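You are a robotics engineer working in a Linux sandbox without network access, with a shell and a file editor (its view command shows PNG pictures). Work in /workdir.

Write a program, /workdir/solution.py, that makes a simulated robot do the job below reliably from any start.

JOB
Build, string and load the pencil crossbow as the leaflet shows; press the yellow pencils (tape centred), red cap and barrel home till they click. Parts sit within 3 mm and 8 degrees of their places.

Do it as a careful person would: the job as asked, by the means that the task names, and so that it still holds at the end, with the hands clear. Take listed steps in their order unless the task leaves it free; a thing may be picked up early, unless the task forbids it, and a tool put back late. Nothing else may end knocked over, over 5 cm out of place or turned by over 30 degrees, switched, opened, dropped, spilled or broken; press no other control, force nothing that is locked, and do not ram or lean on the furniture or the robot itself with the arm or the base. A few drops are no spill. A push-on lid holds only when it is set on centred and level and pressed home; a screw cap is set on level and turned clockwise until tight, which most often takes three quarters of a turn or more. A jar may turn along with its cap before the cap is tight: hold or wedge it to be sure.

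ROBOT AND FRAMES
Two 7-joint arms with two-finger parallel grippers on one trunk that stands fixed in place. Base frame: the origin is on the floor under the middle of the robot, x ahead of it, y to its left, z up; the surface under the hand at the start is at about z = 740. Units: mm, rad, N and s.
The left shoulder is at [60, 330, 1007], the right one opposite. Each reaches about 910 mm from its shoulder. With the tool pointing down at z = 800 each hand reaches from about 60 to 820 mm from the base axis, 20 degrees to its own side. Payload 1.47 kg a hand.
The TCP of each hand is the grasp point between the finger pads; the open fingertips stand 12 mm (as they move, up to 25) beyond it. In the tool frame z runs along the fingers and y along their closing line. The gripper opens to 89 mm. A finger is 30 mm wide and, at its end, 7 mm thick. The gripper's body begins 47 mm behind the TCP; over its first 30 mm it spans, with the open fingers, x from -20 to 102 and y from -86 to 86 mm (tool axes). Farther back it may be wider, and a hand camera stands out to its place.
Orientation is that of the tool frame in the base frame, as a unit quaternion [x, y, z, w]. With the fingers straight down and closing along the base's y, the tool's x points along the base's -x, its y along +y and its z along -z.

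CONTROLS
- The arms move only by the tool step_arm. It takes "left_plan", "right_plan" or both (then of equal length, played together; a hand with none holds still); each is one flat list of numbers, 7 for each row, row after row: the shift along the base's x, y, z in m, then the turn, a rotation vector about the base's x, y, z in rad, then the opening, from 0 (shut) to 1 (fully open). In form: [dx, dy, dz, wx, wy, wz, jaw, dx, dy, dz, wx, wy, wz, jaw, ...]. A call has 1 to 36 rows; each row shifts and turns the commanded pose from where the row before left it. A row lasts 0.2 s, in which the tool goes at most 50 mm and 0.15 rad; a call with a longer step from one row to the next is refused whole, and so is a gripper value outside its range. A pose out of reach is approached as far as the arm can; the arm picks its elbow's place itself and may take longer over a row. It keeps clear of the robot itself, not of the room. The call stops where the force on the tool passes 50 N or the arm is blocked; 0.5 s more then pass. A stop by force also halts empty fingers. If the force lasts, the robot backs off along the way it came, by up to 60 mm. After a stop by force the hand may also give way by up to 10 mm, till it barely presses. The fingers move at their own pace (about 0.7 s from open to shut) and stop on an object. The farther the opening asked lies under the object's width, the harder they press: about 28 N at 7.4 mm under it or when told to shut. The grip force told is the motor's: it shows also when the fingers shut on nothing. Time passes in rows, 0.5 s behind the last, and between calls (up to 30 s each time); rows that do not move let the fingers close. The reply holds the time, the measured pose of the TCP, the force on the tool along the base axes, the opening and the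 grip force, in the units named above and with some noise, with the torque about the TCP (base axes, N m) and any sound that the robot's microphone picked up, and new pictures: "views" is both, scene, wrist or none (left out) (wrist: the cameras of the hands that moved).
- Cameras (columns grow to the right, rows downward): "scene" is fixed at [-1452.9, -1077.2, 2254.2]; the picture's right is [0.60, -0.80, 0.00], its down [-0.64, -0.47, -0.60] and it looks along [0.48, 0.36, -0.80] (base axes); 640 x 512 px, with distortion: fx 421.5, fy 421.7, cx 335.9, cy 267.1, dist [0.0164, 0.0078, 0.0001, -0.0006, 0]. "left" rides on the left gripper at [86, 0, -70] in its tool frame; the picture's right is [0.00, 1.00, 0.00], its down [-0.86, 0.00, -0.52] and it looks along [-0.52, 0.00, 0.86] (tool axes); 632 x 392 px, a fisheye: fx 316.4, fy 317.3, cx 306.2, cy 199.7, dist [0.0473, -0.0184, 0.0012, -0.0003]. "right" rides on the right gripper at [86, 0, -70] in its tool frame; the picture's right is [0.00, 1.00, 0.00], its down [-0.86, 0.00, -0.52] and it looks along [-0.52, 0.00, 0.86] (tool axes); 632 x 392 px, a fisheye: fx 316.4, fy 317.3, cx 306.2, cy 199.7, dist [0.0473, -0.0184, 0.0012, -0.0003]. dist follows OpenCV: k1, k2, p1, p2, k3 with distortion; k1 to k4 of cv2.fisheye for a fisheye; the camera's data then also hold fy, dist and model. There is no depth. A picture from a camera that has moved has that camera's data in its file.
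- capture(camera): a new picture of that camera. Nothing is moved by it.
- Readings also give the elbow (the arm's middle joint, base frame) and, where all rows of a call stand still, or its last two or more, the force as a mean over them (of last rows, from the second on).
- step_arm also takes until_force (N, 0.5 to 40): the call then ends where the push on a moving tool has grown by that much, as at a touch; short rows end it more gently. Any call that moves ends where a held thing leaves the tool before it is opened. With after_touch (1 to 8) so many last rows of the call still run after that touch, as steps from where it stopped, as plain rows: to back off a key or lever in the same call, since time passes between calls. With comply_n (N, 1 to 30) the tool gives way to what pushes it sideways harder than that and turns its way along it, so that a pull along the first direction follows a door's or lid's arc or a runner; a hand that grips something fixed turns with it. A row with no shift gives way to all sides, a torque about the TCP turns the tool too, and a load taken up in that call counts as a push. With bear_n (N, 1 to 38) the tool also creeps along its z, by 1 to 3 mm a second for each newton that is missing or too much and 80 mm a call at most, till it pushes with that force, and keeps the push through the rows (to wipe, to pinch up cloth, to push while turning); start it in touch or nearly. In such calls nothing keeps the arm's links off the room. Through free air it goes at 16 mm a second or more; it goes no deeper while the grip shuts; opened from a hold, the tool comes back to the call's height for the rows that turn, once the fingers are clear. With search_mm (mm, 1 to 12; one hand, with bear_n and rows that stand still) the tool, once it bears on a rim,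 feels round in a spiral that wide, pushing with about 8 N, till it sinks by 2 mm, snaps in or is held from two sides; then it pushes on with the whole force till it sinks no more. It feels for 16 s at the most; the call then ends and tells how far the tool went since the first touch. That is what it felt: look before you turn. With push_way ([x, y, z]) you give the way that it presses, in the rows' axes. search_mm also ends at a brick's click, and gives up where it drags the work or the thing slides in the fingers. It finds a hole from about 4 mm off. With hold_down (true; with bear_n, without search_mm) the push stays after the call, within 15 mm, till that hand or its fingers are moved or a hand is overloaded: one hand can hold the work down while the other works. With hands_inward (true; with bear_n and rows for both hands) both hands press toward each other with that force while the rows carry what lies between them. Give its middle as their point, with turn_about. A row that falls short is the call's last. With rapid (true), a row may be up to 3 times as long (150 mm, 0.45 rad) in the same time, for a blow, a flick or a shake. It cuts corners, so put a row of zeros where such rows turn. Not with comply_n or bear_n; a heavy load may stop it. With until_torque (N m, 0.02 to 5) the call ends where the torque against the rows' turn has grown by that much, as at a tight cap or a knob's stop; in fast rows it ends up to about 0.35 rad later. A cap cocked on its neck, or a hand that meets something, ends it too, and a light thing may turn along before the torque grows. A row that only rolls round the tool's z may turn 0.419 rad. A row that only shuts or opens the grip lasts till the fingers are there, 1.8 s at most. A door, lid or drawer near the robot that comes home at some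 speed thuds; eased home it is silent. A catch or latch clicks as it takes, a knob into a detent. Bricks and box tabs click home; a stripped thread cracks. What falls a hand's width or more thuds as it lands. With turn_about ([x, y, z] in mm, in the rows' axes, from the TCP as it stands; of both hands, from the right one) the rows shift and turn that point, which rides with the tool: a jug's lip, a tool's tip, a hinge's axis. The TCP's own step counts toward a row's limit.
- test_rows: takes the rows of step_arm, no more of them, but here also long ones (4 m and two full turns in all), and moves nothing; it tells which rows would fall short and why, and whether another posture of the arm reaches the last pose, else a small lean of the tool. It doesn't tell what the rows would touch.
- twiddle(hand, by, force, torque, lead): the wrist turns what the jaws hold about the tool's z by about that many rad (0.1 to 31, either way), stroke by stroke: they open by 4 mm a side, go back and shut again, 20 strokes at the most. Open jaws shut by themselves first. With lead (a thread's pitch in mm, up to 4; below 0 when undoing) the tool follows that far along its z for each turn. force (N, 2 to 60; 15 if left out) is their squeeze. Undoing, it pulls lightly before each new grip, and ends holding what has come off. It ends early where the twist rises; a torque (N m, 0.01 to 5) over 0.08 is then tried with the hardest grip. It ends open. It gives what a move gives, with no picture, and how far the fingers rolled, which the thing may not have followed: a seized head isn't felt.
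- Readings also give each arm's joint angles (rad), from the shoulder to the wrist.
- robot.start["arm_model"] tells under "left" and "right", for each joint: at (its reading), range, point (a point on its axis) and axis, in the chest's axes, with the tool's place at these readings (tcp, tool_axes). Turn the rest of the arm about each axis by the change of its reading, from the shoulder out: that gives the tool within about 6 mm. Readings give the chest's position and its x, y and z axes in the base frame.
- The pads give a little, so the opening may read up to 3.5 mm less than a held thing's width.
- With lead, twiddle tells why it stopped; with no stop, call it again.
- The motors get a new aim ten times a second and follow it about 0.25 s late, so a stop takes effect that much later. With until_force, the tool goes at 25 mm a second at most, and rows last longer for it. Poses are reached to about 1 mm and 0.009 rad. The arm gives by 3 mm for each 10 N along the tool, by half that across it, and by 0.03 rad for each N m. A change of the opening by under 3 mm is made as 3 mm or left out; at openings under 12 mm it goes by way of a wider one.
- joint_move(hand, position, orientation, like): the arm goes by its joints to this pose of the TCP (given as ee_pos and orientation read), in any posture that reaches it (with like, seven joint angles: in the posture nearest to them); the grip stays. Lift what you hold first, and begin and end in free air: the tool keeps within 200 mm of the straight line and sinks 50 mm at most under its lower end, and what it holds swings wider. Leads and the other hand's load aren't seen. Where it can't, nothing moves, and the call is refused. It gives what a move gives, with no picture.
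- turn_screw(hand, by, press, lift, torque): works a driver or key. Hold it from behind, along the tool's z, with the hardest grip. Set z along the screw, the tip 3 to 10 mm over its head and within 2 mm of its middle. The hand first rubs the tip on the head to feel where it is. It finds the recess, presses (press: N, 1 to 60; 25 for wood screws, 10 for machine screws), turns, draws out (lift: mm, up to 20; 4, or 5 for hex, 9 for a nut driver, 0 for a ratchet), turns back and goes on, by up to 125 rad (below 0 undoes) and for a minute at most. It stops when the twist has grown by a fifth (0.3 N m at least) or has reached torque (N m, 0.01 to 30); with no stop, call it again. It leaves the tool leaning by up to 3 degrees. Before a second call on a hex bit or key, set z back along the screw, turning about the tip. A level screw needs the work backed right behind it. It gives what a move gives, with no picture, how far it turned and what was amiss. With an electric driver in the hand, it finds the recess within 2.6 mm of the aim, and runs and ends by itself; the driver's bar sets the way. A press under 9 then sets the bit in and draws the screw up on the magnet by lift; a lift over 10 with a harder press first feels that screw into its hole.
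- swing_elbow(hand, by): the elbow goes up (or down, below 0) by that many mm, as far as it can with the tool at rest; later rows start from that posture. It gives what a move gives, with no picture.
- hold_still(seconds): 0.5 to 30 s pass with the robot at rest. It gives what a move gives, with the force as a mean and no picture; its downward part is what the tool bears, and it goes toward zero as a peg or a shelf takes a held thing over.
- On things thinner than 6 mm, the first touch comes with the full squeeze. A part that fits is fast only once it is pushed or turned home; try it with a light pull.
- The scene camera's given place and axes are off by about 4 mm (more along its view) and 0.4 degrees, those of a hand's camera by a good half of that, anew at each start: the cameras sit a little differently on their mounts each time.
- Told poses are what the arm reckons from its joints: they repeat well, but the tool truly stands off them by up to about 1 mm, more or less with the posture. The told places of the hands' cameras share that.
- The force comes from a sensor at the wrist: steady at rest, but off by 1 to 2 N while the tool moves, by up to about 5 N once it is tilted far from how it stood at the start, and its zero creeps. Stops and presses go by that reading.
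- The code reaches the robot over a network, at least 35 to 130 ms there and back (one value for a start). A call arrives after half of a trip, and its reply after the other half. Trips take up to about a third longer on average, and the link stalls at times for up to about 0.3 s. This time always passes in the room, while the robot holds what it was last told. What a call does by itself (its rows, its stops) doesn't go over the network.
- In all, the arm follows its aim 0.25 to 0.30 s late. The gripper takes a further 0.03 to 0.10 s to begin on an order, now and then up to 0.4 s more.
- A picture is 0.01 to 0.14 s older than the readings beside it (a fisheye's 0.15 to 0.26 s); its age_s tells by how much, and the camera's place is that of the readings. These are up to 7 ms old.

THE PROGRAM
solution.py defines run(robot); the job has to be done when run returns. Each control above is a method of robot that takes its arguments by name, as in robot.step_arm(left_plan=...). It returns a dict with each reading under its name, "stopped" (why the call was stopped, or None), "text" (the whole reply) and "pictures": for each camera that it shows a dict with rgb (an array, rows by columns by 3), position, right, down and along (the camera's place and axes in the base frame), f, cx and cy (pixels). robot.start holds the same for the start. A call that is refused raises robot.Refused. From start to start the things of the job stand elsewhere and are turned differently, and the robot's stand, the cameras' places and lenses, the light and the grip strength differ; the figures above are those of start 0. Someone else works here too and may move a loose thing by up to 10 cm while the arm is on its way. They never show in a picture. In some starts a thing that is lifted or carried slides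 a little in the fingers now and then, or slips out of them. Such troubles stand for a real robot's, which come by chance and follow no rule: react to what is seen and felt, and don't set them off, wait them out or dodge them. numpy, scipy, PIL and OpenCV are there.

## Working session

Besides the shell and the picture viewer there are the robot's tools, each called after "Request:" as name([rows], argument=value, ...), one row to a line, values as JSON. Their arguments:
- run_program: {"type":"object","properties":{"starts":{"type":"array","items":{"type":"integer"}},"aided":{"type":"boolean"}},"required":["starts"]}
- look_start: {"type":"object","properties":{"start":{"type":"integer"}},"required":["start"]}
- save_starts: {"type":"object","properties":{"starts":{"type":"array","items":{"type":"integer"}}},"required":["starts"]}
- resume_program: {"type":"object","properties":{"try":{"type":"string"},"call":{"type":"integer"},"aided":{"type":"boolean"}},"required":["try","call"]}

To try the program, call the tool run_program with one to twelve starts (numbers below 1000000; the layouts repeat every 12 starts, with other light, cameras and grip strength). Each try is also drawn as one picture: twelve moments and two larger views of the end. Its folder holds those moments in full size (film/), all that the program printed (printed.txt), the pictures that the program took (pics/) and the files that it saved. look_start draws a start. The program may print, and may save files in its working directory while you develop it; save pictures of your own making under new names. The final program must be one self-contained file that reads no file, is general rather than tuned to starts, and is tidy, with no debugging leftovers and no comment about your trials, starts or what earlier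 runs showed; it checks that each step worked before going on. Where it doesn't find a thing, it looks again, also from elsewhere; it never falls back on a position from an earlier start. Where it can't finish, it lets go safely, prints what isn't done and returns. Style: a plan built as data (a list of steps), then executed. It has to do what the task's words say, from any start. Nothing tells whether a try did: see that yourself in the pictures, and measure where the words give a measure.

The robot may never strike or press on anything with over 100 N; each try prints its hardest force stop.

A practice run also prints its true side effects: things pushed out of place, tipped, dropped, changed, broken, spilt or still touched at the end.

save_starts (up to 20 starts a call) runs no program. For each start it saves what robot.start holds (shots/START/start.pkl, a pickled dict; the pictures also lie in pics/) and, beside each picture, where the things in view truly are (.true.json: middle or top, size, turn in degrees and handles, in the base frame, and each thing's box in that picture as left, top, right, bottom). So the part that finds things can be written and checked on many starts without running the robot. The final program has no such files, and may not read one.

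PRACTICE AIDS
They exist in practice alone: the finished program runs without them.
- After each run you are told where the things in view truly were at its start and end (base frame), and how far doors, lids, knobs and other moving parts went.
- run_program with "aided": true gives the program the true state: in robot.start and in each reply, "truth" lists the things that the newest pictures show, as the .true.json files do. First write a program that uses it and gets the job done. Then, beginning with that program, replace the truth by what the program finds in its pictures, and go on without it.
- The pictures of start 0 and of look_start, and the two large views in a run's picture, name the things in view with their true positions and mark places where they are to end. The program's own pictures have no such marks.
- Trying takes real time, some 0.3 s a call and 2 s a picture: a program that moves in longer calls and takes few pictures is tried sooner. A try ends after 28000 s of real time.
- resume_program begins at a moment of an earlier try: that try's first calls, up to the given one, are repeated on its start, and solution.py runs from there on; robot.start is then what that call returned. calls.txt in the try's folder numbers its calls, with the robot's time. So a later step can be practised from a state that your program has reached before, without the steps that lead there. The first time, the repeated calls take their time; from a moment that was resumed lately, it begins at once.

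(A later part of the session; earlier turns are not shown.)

```bash
cd /workdir; cat ed.py; for r in runs/032_* runs/031_*; do echo "== $r"; awk '/^.*STEP/{s=$0} /lowered/{print s " || " $0}' $r/log.txt | sed 's/  */ /g' | grep -E "STEP lay" | cut -c1-150; done | head -230
```

```text
def sub(f,a,b,n=1):
    import glob
    f=glob.glob(f'/workdir/src/{f}*.py')[0]; s=open(f).read()
    assert s.count(a)>=1,(f,a)
    assert n==0 or s.count(a)==n,(f,a,s.count(a))
    open(f,'w').write(s.replace(a,b))
def block(f,start,end,new):
    import glob
    f=glob.glob(f'/workdir/src/{f}*.py')[0]; s=open(f).read()
    i=s.index(start); j=s.index(end,i+1) if end else len(s)
    open(f,'w').write(s[:i]+new+s[j:])
== runs/032_start156
 0 STEP lay saddle 0 0.0 || 113 lowered [-0.16 0.16 -0.04 0.16 -0.01 0.2 ] touch
 122 STEP lay first yellow pencil 0 168.8 || 159 lowered [ 0.53 0.22 -0.81 0.1 0.07 -0.02] touch
 195 STEP lay second yellow pencil 0 252.5 || 228 lowered [ 0.24 0.03 -0.61 -0.35 -0.3 0.07] touch
 256 STEP lay first green pencil 0 328.7 || 289 lowered [ 0.42 0.23 -0.6 0. -0.18 -0.08] touch
 298 STEP lay second green pencil 0 378.2 || 331 lowered [ 0.75 0.21 -0.2 -0.01 0.32 0. ] None
 346 STEP lay cap 0 436.9 || 385 lowered [-0.28 0.44 6.72 0.21 0.15 0.17] touch
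 346 STEP lay cap 0 436.9 || 392 lowered [-0.57 0.53 3.62 -0.02 -0.1 0.17] touch
 346 STEP lay cap 0 436.9 || 399 lowered [ 0.15 -0.25 7.72 0.05 -0.01 0.08] touch
 346 STEP lay cap 0 436.9 || 403 lowered [-0.11 0.5 3.42 -0.04 0.39 -0.4 ] touch
 346 STEP lay cap 0 436.9 || 410 lowered [-0.04 -0.22 7.62 -0.18 -0.26 0.08] touch
 346 STEP lay cap 0 436.9 || 417 lowered [-0.01 0.12 7.52 0.14 -0.09 0.17] touch
 346 STEP lay cap 0 436.9 || 424 lowered [ 0.24 0.25 7.72 -0.03 0.06 -0.08] touch
 424 STEP lay cap 1 536.2 || 434 lowered [-0.39 0.07 3.59 0. 0. 0. ] touch
 424 STEP lay cap 1 536.2 || 487 lowered [ 0. 0.23 0.99 0.05 -0.02 -0.27] touch
 508 STEP lay cap 2 635.4 || 550 lowered [ 0.01 0.13 1.04 0.14 -0.21 0.26] touch
 508 STEP lay cap 2 635.4 || 621 lowered [-0.6 0.2 1.04 0.21 0.12 -0.06] touch
1005 STEP lay barrel 0 1371.4 || 1043 lowered [ 0.61 -0. 1.29 -0.01 0.16 -0.17] touch
== runs/032_start157
 0 STEP lay saddle 0 0.0 || 115 lowered [-0.36 0.31 0.52 0.16 -0.09 0.25] touch
 124 STEP lay first yellow pencil 0 162.7 || 158 lowered [ 0.64 -0.3 -0.56 0.11 -0.26 -0.11] None
 194 STEP lay second yellow pencil 0 239.3 || 227 lowered [ 0.71 0.08 -0.74 -0.13 -0.05 0.26] touch
 255 STEP lay first green pencil 0 311.4 || 288 lowered [ 0.43 -0.2 -0.22 0. -0.18 -0.28] touch
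 297 STEP lay second green pencil 0 359.4 || 330 lowered [-0.29 0.56 -0.68 -0.08 0.09 0.11] touch
 345 STEP lay cap 0 414.4 || 382 lowered [-0.62 0.1 0.8 -0.07 0.35 0.29] touch
 748 STEP lay barrel 0 992.3 || 781 lowered [ 0.17 0.19 1.12 -0. -0.14 -0.02] touch
== runs/032_start158
 0 STEP lay saddle 0 0.0 || 118 lowered [-0.24 0.46 4.68 -0.01 0.01 0.09] touch
 0 STEP lay saddle 0 0.0 || 125 lowered [-0.2 -0.39 3.78 -0.01 0.01 0.09] touch
 0 STEP lay saddle 0 0.0 || 132 lowered [ 0.5 -0.25 4.58 -0.01 0.01 0.26] touch
 0 STEP lay saddle 0 0.0 || 139 lowered [-0.12 0.06 5.38 -0.01 0.01 -0.23] touch
 0 STEP lay saddle 0 0.0 || 146 lowered [ 0.39 -0.19 5.18 -0.01 0.01 -0.39] touch
 0 STEP lay saddle 0 0.0 || 153 lowered [-0.05 0.62 0.68 0.07 -0.07 0.09] touch
 162 STEP lay first yellow pencil 0 204.3 || 191 lowered [ 0.38 -0.08 -0.27 0.11 -0.03 0.02] None
 226 STEP lay second yellow pencil 0 275.3 || 255 lowered [ 0.09 -0.42 -0.43 -0.01 -0.2 0.1 ] None
 282 STEP lay first green pencil 0 338.2 || 315 lowered [-0.16 -0.14 -0.27 0.16 -0.03 0.21] touch
 350 STEP lay second green pencil 1 421.0 || 356 lowered [0.24 0.3 0.12 0. 0. 0. ] touch
 350 STEP lay second green pencil 1 421.0 || 402 lowered [-0.53 0.98 -1.32 -0.09 0.1 -0.38] None
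 442 STEP lay cap 1 529.0 || 503 lowered [-1.23 -0.23 8.21 -0.01 0.02 -0.07] touch
 442 STEP lay cap 1 529.0 || 510 lowered [ 0.44 0.53 3.92 0.08 -0.22 0.33] touch
 442 STEP lay cap 1 529.0 || 517 lowered [ 0.98 0.26 8.22 -0.16 -0.31 0.09] touch
 442 STEP lay cap 1 529.0 || 524 lowered [ 0.52 -0.51 3.42 -0.33 -0.31 0.09] touch
 442 STEP lay cap 1 529.0 || 530 lowered [-2.85 -0.01 8.5 -0.1 0.26 -0.07] touch
 442 STEP lay cap 1 529.0 || 537 lowered [-0.24 -0.05 8.11 0.07 0.11 -0.07] touch
 442 STEP lay cap 1 529.0 || 544 lowered [-0.18 0.05 8.32 0.08 -0.22 -0.07] touch
 544 STEP lay cap 2 649.7 || 553 lowered [ 0.23 0.09 2.67 0.17 -0.16 0.08] touch
 544 STEP lay cap 2 649.7 || 608 lowered [ 0.11 0.68 1.03 -0.02 0.12 0.18] touch
1017 STEP lay barrel 0 1311.4 || 1054 lowered [0.24 0.32 0.44 0.4 0.25 0.09] touch
== runs/032_start159
 107 STEP lay saddle 1 151.5 || 137 lowered [-0.19 -0.15 3.26 -0.19 -0.22 -0.37] touch
 107 STEP lay saddle 1 151.5 || 144 lowered [-0.65 0.28 3.56 0.03 0.25 0.13] touch
 107 STEP lay saddle 1 151.5 || 151 lowered [ 0.17 0.45 3.76 0.22 -0.19 0.2 ] touch
 107 STEP lay saddle 1 151.5 || 158 lowered [ 0.44 0.13 4.26 -0.24 0.03 -0.28] touch
 107 STEP lay saddle 1 151.5 || 165 lowered [-0.67 0.57 3.96 -0.15 0.1 0.04] touch
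 107 STEP lay saddle 1 151.5 || 172 lowered [ 0.24 0.08 -0.34 0.01 0.08 0.04] None
 181 STEP lay first yellow pencil 0 230.9 || 218 lowered [-0.26 0.37 0.31 0.3 -0.27 0.01] touch
 253 STEP lay second yellow pencil 0 311.3 || 286 lowered [ 0.18 -0.04 0.23 0.21 -0.01 -0.26] touch
 314 STEP lay first green pencil 0 384.5 || 345 lowered [ 0.82 -0.06 -0.65 0.02 0.15 0.11] touch
 354 STEP lay second green pencil 0 430.6 || 387 lowered [ 0.28 -0.19 -0.73 0.21 -0.26 -0.11] None
 402 STEP lay cap 0 484.6 || 441 lowered [-0.12 -0.11 1.7 -0.31 0.09 -0.21] touch
 876 STEP lay barrel 0 1237.4 || 905 lowered [ 0.33 0.27 0.29 0.1 0.21 -0.03] touch
== runs/032_start160
 0 STEP lay saddle 0 0.0 || 118 lowered [ 0.17 -0.26 0.68 -0.08 0.06 -0.16] touch
 127 STEP lay first yellow pencil 0 171.5 || 161 lowered [ 0.17 0.57 -0.24 -0.01 -0.06 0.03] touch
 196 STEP lay second yellow pencil 0 250.7 || 229 lowered [-0.09 0.37 -0.55 0.09 0.26 0.33] None
 257 STEP lay first green pencil 0 324.5 || 289 lowered [ 0.8 -0.24 -1.01 -0.24 -0.12 -0.08] touch
 298 STEP lay second green pencil 0 372.1 || 331 lowered [ 0.15 0.2 -1.03 0.33 -0.14 0.44] None
 346 STEP lay cap 0 428.8 || 385 lowered [ 0.49 0.12 0.95 0.01 0.07 -0.2 ] touch
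 772 STEP lay barrel 0 1042.0 || 809 lowered [ 0.27 0.08 0.7 -0.17 0.17 -0.02] touch
== runs/032_start161
 0 STEP lay saddle 0 0.0 || 117 lowered [-0.3 -0. 3.29 -0.06 0.22 0.22] touch
 0 STEP lay saddle 0 0.0 || 124 lowered [ 0.21 0.31 3.89 -0.06 0.22 0.22] touch
 0 STEP lay saddle 0 0.0 || 130 lowered [ 0.2 0.07 4.55 0.04 -0.11 -0.21] touch
 0 STEP lay saddle 0 0.0 || 137 lowered [ 0.85 0.08 3.96 -0.01 -0.03 -0.04] touch
 0 STEP lay saddle 0 0.0 || 144 lowered [-0.24 0.19 4.78 0.03 0.13 0.29] touch
 0 STEP lay saddle 0 0.0 || 151 lowered [-0.03 -0.25 4.06 -0.18 -0.03 -0.01] touch
 0 STEP lay saddle 0 0.0 || 158 lowered [ 0.48 0.39 4.35 -0.1 -0.11 -0.03] touch
 158 STEP lay saddle 1 200.9 || 197 lowered [-0.07 0.23 -0.09 0.41 0.29 0.31] touch
 206 STEP lay first yellow pencil 0 253.9 || 241 lowered [ 0.36 -0.09 -0.97 0.33 -0.06 -0.02] None
 277 STEP lay second yellow pencil 0 333.8 || 310 lowered [-0.15 0.24 -0.82 0.44 0.02 0.12] touch
 338 STEP lay first green pencil 0 404.7 || 371 lowered [ 0.23 0.52 -0.25 0. -0. 0.08] touch
 380 STEP lay second green pencil 0 452.6 || 408 lowered [-0.16 -0.72 -0.46 0.08 -0.02 -0.28] None
 423 STEP lay cap 0 502.4 || 458 lowered [-0.5 0.11 0.42 -0. -0.19 -0.02] None
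 876 STEP lay barrel 0 1120.3 || 907 lowered [-0.45 0.45 0.48 -0.16 0.01 -0.05] touch
== runs/032_start162
 0 STEP lay saddle 0 0.0 || 119 lowered [ 0.28 0.2 4.39 0.01 -0.05 0.14] touch
 0 STEP lay saddle 0 0.0 || 126 lowered [ 0.29 -0.48 4.79 0.01 -0.05 0.14] touch
 0 STEP lay saddle 0 0.0 || 133 lowered [ 0.32 0.44 4.29 0.08 -0.14 0.05] touch
 0 STEP lay saddle 0 0.0 || 140 lowered [ 0.12 0.58 4.89 0.05 -0.14 -0.43] touch
 0 STEP lay saddle 0 0.0 || 147 lowered [-0.07 -0.08 5.19 0.08 -0.13 -0.03] touch
 0 STEP lay saddle 0 0.0 || 154 lowered [-0.07 0.65 3.59 0.21 -0.13 -0.53] touch
 0 STEP lay saddle 0 0.0 || 161 lowered [-0.03 -0.39 4.48 -0.48 -0.22 0.17] touch
 161 STEP lay saddle 1 230.9 || 171 lowered [ 0.42 0.35 0.66 -0.07 0.08 0.17] touch
 161 STEP lay saddle 1 230.9 || 213 lowered [-0.41 0.28 3.61 -0.07 0.29 0.35] touch
 161 STEP lay saddle 1 230.9 || 220 lowered [ 0.46 0.58 3.9 -0.07 -0.19 -0.14] touch
 161 STEP lay saddle 1 230.9 || 227 lowered [-0.61 -0. -0.29 -0.07 0.29 -0.14] touch
 236 STEP lay first yellow pencil 0 323.5 || 274 lowered [ 0.04 -0.27 -0.83 -0.01 0.2 -0.31] touch
 309 STEP lay second yellow pencil 0 411.2 || 342 lowered [-0.24 -0.09 -0.52 -0.13 0.06 -0.01] touch
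 366 STEP lay first green pencil 0 484.9 || 399 lowered [ 0.67 0.06 0.09 0.31 -0.06 0.28] touch
 408 STEP lay second green pencil 0 537.2 || 441 lowered [ 0.88 -1.01 0.07 -0.42 0.19 0.26] touch
 456 STEP lay cap 0 596.5 || 539 lowered [ 0.11 0.36 4.42 -0.1 0.23 0.01] touch
 456 STEP lay cap 0 596.5 || 546 lowered [ 0.06 0.38 1.23 -0.1 -0.09 0.01] touch
 923 STEP lay barrel 0 1283.3 || 958 lowered [ 0.12 0.08 0.49 -0.01 0.3 0.03] touch
== runs/032_start163
 0 STEP lay saddle 0 0.0 || 116 lowered [ 0.28 -0.32 0.16 0.01 -0.08 0.28] touch
 125 STEP lay first yellow pencil 0 161.0 || 162 lowered [ 0.04 -0.55 0.15 0.33 0.07 -0.06] touch
 198 STEP lay second yellow pencil 0 241.5 || 231 lowered [-0.3 0.26 0.05 -0.37 -0.3 0.14] touch
 259 STEP lay first green pencil 0 314.1 || 291 lowered [ 0.11 0.22 -0.55 -0.25 0.07 0.03] None
 300 STEP lay second green pencil 0 359.1 || 333 lowered [-0.09 -0.51 -0.5 -0.41 0.08 -0.02] None
 348 STEP lay cap 0 413.8 || 382 lowered [ 0.27 0.53 1.28 -0.09 0.05 -0.04] touch
== runs/032_start164
 0 STEP lay saddle 0 0.0 || 118 lowered [-0.19 0.13 0.8 -0. -0.21 -0.33] touch
 127 STEP lay first yellow pencil 0 171.5 || 164 lowered [ 0.31 0.34 0.17 -0.45 -0.34 0.2 ] None
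 199 STEP lay second yellow pencil 0 253.4 || 232 lowered [-0.1 0.29 -1.1 0.43 0.1 0.13] None
 260 STEP lay first green pencil 0 327.8 || 289 lowered [ 0.07 0.38 0.26 -0. 0.03 -0.2 ] touch
 298 STEP lay second green pencil 0 374.2 || 329 lowered [-0.78 0.39 -0.67 0.08 -0.04 -0.21] None
 344 STEP lay cap 0 431.7 || 381 lowered [-0.07 0.2 1.29 -0.2 0.06 0.32] touch
 872 STEP lay barrel 0 1243.8 || 909 lowered [ 0.4 -0.65 0.47 -0.1 0.24 -0.08] touch
== runs/032_start165
 78 STEP lay saddle 1 86.3 || 190 lowered [-0.16 0.44 -0.35 0.23 0.18 0.19] touch
 199 STEP lay first yellow pencil 0 256.8 || 231 lowered [ 0.76 -0.18 -0.82 -0.12 0.17 -0.1 ] touch
 266 STEP lay second yellow pencil 0 333.0 || 297 lowered [-0.35 -0.38 0.37 0.21 -0.12 -0.04] touch
 325 STEP lay first green pencil 0 406.0 || 354 lowered [-0.25 -0.61 -0.04 -0.01 0. 0.23] touch
 363 STEP lay second green pencil 0 450.7 || 396 lowered [-0.05 0.24 -0.77 -0.01 -0.16 0.13] None
 411 STEP lay cap 0 508.8 || 450 lowered [-0.28 -0.02 0.74 -0.18 -0.08 0.2 ] touch
 827 STEP lay barrel 0 1119.0 || 864 lowered [ 0.62 1.49 0.96 0.14 -0.01 -0.08] touch
== runs/032_start166
 102 STEP lay saddle 1 140.4 || 153 lowered [ 0.27 0.37 2.57 -0.16 -0.06 0.3 ] touch
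 162 STEP lay first yellow pencil 0 209.0 || 192 lowered [ 0.64 0.08 -0.5 -0.25 -0.04 0.16] touch
 227 STEP lay second yellow pencil 0 279.9 || 260 lowered [-0.58 -0.17 0.16 -0.01 -0.01 -0.15] touch
 288 STEP lay first green pencil 0 352.7 || 319 lowered [ 0.19 -0.11 1.67 0.24 0.08 -0.08] touch
 328 STEP lay second green pencil 0 399.4 || 359 lowered [ 0.09 -0.54 -0.09 0.16 0.14 -0.16] touch
 374 STEP lay cap 0 453.1 || 411 lowered [ 0.31 0.93 1.23 -0.17 0.16 0.09] touch
 885 STEP lay barrel 0 1228.7 || 919 lowered [ 0.14 0.13 0.28 -0.01 0.01 0.3 ] touch
== runs/032_start167
 0 STEP lay saddle 0 0.0 || 113 lowered [ 0.62 0.27 -0.62 0.08 0.17 0.28] None
 122 STEP lay first yellow pencil 0 165.2 || 153 lowered [ 0.45 0.28 -0.72 -0.13 -0.16 0.05] None
 189 STEP lay second yellow pencil 0 244.3 || 222 lowered [-0.11 -0.21 0. 0.21 -0.12 -0.04] touch
 250 STEP lay first green pencil 0 318.0 || 280 lowered [ 0.83 0.12 -0.27 -0.09 -0.28 0.24] touch
 289 STEP lay second green pencil 0 363.2 || 322 lowered [ 0.15 0.13 0.29 -0.08 0.04 -0.08] touch
 337 STEP lay cap 0 421.4 || 371 lowered [-1. 0.13 0.7 0.08 0.08 0.16] touch
 337 STEP lay cap 0 421.4 || 406 lowered [ 0.05 0.44 0.64 -0.08 0.21 0.15] touch
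 778 STEP lay barrel 0 1070.2 || 814 lowered [ 0.14 -0.74 1.08 -0.24 0.06 -0.28] touch
== runs/031_start144
 0 STEP lay saddle 0 0.0 || 116 lowered [ 0.17 0.12 -0.36 0.33 0.08 0.35] touch
 125 STEP lay first yellow pencil 0 169.0 || 162 lowered [ 0.88 0.02 -0.27 0.1 0.01 -0.22] touch
 198 STEP lay second yellow pencil 0 253.3 || 231 lowered [-0.28 0.12 -0.62 0.21 0.03 0.09] touch
 259 STEP lay first green pencil 0 326.9 || 292 lowered [ 0.15 -0.2 -0.23 -0.25 -0.1 0.01] None
 301 STEP lay second green pencil 0 374.9 || 334 lowered [ 0.31 0.14 -0.87 -0.24 -0.28 -0.18] None
 349 STEP lay cap 0 431.7 || 388 lowered [ 0.13 -0.1 1.43 0.08 -0.34 -0.17] touch
 763 STEP lay barrel 0 1060.3 || 801 lowered [-0.15 0.08 -0.2 -0.01 0.14 0.1 ] touch
== runs/031_start145
 0 STEP lay saddle 0 0.0 || 117 lowered [-0.27 0.51 2.79 0.22 0.39 -0. ] touch
 126 STEP lay first yellow pencil 0 157.5 || 161 lowered [ 0.22 0.28 -0.28 -0.12 -0.36 -0. ] None
 196 STEP lay second yellow pencil 0 231.6 || 229 lowered [-0.73 -0.7 -0.38 -0.02 0.17 -0.1 ] touch
 275 STEP lay first green pencil 0 322.1 || 305 lowered [ 0.12 -0.76 -0.15 -0.01 0.12 0.27] touch
 314 STEP lay second green pencil 0 364.3 || 347 lowered [ 0.46 0.03 -0.9 -0.09 -0.3 -0.36] None
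 362 STEP lay cap 0 416.7 || 399 lowered [-0.07 -0.06 3.63 -0.33 -0.25 -0.43] touch
 399 STEP lay cap 1 458.6 || 409 lowered [-0.16 0.71 -0.53 0.08 -0.08 -0. ] touch
 399 STEP lay cap 1 458.6 || 460 lowered [ 0.2 0.2 0.79 0.09 -0.05 -0.01] touch
 833 STEP lay barrel 0 1078.5 || 867 lowered [ 0.33 0.29 0.61 0.07 -0.07 -0.05] touch
== runs/031_start146
 0 STEP lay saddle 0 0.0 || 114 lowered [ 0.12 -0.06 0.23 -0.17 0.1 -0.21] touch
 123 STEP lay first yellow pencil 0 163.7 || 160 lowered [-0.2 0.22 -0.08 -0.11 -0.39 0.16] touch
 195 STEP lay second yellow pencil 0 245.8 || 222 lowered [-0.17 0.18 -0.21 0.22 -0.29 0.01] touch
 288 STEP lay first green pencil 0 358.3 || 319 lowered [-0.16 0.1 -0.14 -0.15 -0.34 0.05] touch
 328 STEP lay second green pencil 0 406.9 || 361 lowered [-0.26 0.23 -0.97 0.09 -0.24 0.01] None
 376 STEP lay cap 0 462.0 || 409 lowered [ 0.07 0.44 1.22 0.08 -0.05 0.27] touch
 809 STEP lay barrel 0 1084.2 || 846 lowered [ 0.08 -0.11 0.77 -0.32 -0.01 0.03] touch
== runs/031_start147
 0 STEP lay saddle 0 0.0 || 118 lowered [ 0.08 0.19 -0.05 -0.31 0.12 0.28] touch
 127 STEP lay first yellow pencil 0 167.9 || 164 lowered [ 0.4 -0.65 0.43 -0.11 0.21 -0.19] touch
 200 STEP lay second yellow pencil 0 247.7 || 233 lowered [ 0.68 0.03 -0.68 -0.01 0.04 -0.01] None
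 261 STEP lay first green pencil 0 318.4 || 294 lowered [ 0.3 -0.04 -0.98 -0.09 -0.09 0.14] touch
 303 STEP lay second green pencil 0 366.3 || 333 lowered [-0.08 -0.01 -0.41 0.02 0.17 -0.13] touch
 348 STEP lay cap 0 415.3 || 386 lowered [-0.17 0.17 1.63 0.41 0.06 0.35] touch
 756 STEP lay barrel 0 981.2 || 791 lowered [-0.58 0.33 0.7 0.26 -0.52 0.21] touch
 800 STEP lay barrel 1 1043.8 || 831 lowered [-0.11 0.4 -0.43 0.07 -0.1 0.11] None
== runs/031_start148
 0 STEP lay saddle 0 0.0 || 118 lowered [-0.03 -0.5 3.38 -0.07 -0.05 -0.1 ] touch
 127 STEP lay first yellow pencil 0 160.1 || 164 lowered [-0.2 0.76 -0.44 -0. -0.16 0.05] touch
 199 STEP lay second yellow pencil 0 234.6 || 231 lowered [ 0.66 0.46 -0.52 0.21 0.29 0.18] touch
 259 STEP lay first green pencil 0 303.0 || 289 lowered [ 0.67 0.3 -0.67 0.08 -0.09 -0.2 ] None
 298 STEP lay second green pencil 0 345.4 || 329 lowered [ 0.31 0.5 -0.32 -0.33 -0.02 0.09] None
 344 STEP lay cap 0 395.9 || 383 lowered [-0.29 -0.06 1.65 0.01 -0.49 0.08] touch
 797 STEP lay barrel 0 1013.9 || 832 lowered [ 0.59 0.26 0.44 0.16 0.03 -0.36] touch
== runs/031_start149
 0 STEP lay saddle 0 0.0 || 115 lowered [-0.02 0.19 3.3 0.22 -0.13 0.02] touch
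 124 STEP lay first yellow pencil 0 165.6 || 159 lowered [ 0.26 1.03 -0.83 -0.12 0.08 0.31] None
 195 STEP lay second yellow pencil 0 245.0 || 228 lowered [ 0.54 -0.76 -0.36 0.1 0.22 -0.35] touch
 255 STEP lay first green pencil 0 312.5 || 288 lowered [-0.59 -0.01 0.01 -0.24 0.33 0.34] touch
 297 STEP lay second green pencil 0 360.9 || 325 lowered [ 0.32 0.56 -1.23 0. 0.01 -0.17] None
 368 STEP lay cap 1 449.9 || 413 lowered [-0.04 0.7 1.31 -0.1 -0.03 0.11] touch
 820 STEP lay barrel 0 1086.6 || 851 lowered [-0. 0.72 -0.58 0.24 0.09 -0.19] touch
== runs/031_start150
 0 STEP lay saddle 0 0.0 || 120 lowered [ 0.09 0.1 3.27 -0.02 -0.1 -0.42] touch
 129 STEP lay first yellow pencil 0 184.7 || 160 lowered [-0.01 -0.36 -0.2 -0.13 0.2 -0.18] touch
 195 STEP lay second yellow pencil 0 260.1 || 228 lowered [-1.09 -0.68 -0.22 -0.12 -0.25 -0.19] None
 256 STEP lay first green pencil 0 334.9 || 289 lowered [-0.37 0.39 0.07 -0.25 -0.08 0.08] touch
 298 STEP lay second green pencil 0 383.8 || 331 lowered [ 0.16 -0.17 -1.04 -0. -0.12 0.06] None
 346 STEP lay cap 0 439.6 || 385 lowered [ 0.43 -0.01 5.31 0.07 0.26 0.03] touch
 385 STEP lay cap 1 490.9 || 395 lowered [-0.52 0.44 1.27 -0. 0.16 0. ] touch
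 385 STEP lay cap 1 490.9 || 444 lowered [-0.2 0.52 0.67 0.08 -0.12 -0.03] None
 465 STEP lay cap 2 595.8 || 506 lowered [ 0.08 0.87 1.55 -0.25 0.05 -0.02] touch
 465 STEP lay cap 2 595.8 || 577 lowered [ 0.17 0.25 7.02 0.15 -0.34 -0.13] touch
 577 STEP lay cap 3 742.1 || 583 lowered [-0.01 -0.19 2.21 -0.08 0.08 -0. ] touch
 577 STEP lay cap 3 742.1 || 666 lowered [-0.11 -0.15 0.79 0.17 0.15 -0.16] touch
1042 STEP lay barrel 0 1409.7 || 1075 lowered [ 0.32 0.22 0.39 -0.09 0.1 -0.16] touch
== runs/031_start151
 0 STEP lay saddle 0 0.0 || 116 lowered [-0.22 -0.32 -0.15 0.16 -0.18 0.01] touch
 125 STEP lay first yellow pencil 0 169.9 || 162 lowered [-0.64 -0.37 -0.16 -0.37 -0.29 0.08] touch
 197 STEP lay second yellow pencil 0 251.2 || 230 lowered [ 0.17 0.28 -1.26 -0.01 0.11 0.07] None
 258 STEP lay first green pencil 0 326.2 || 291 lowered [ 0.4 -0.22 -0.23 -0.08 0.1 -0.04] touch
 300 STEP lay second green pencil 0 374.5 || 333 lowered [-0.34 0.37 -0.35 0.24 -0.07 -0.16] None
 348 STEP lay cap 0 430.9 || 382 lowered [-0.45 -0.48 0.93 0.04 -0.19 -0.36] touch
1292 STEP lay barrel 0 1939.1 || 1328 lowered [ 0.06 0.5 0.07 -0.08 0.05 0.21] touch
== runs/031_start152
 0 STEP lay saddle 0 0.0 || 114 lowered [-0.57 0.11 0. 0.18 0.11 -0.07] touch
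 123 STEP lay first yellow pencil 0 163.2 || 160 lowered [-0.33 0.16 0.57 0.11 0.07 0.01] touch
 194 STEP lay second yellow pencil 0 241.6 || 223 lowered [ 0.42 -0.21 -0.24 -0.01 -0.08 0.14] touch
 251 STEP lay first green pencil 0 310.3 || 282 lowered [-0.4 -0.66 -0.17 -0.01 0.12 -0.03] touch
 291 STEP lay second green pencil 0 358.1 || 322 lowered [ 0.25 0.87 -0.13 0.34 -0.28 -0.08] touch
 337 STEP lay cap 0 411.5 || 374 lowered [ 0.28 -0.71 1.12 -0.16 -0.08 -0.13] touch
 395 STEP lay cap 1 477.9 || 433 lowered [-0.06 -0.45 0.63 -0.1 -0.06 0.1 ] touch
 395 STEP lay cap 1 477.9 || 502 lowered [-0.41 0.06 1.26 -0.04 0.18 -0.07] touch
 523 STEP lay cap 2 619.3 || 561 lowered [-0.72 -0.27 0.27 -0.06 0.1 -0. ] touch
 523 STEP lay cap 2 619.3 || 630 lowered [-0.38 0.23 1.08 -0.23 -0.1 0.17] touch
 651 STEP lay cap 3 761.8 || 723 lowered [-0.49 0.08 0.59 0.04 0.16 -0.26] touch
 651 STEP lay cap 3 761.8 || 788 lowered [-0.31 0.47 1.1 -0.03 -0.1 0.01] touch
1219 STEP lay barrel 0 1579.4 || 1256 lowered [ 0.17 0.24 0.73 0.23 -0.08 0.02] touch
```

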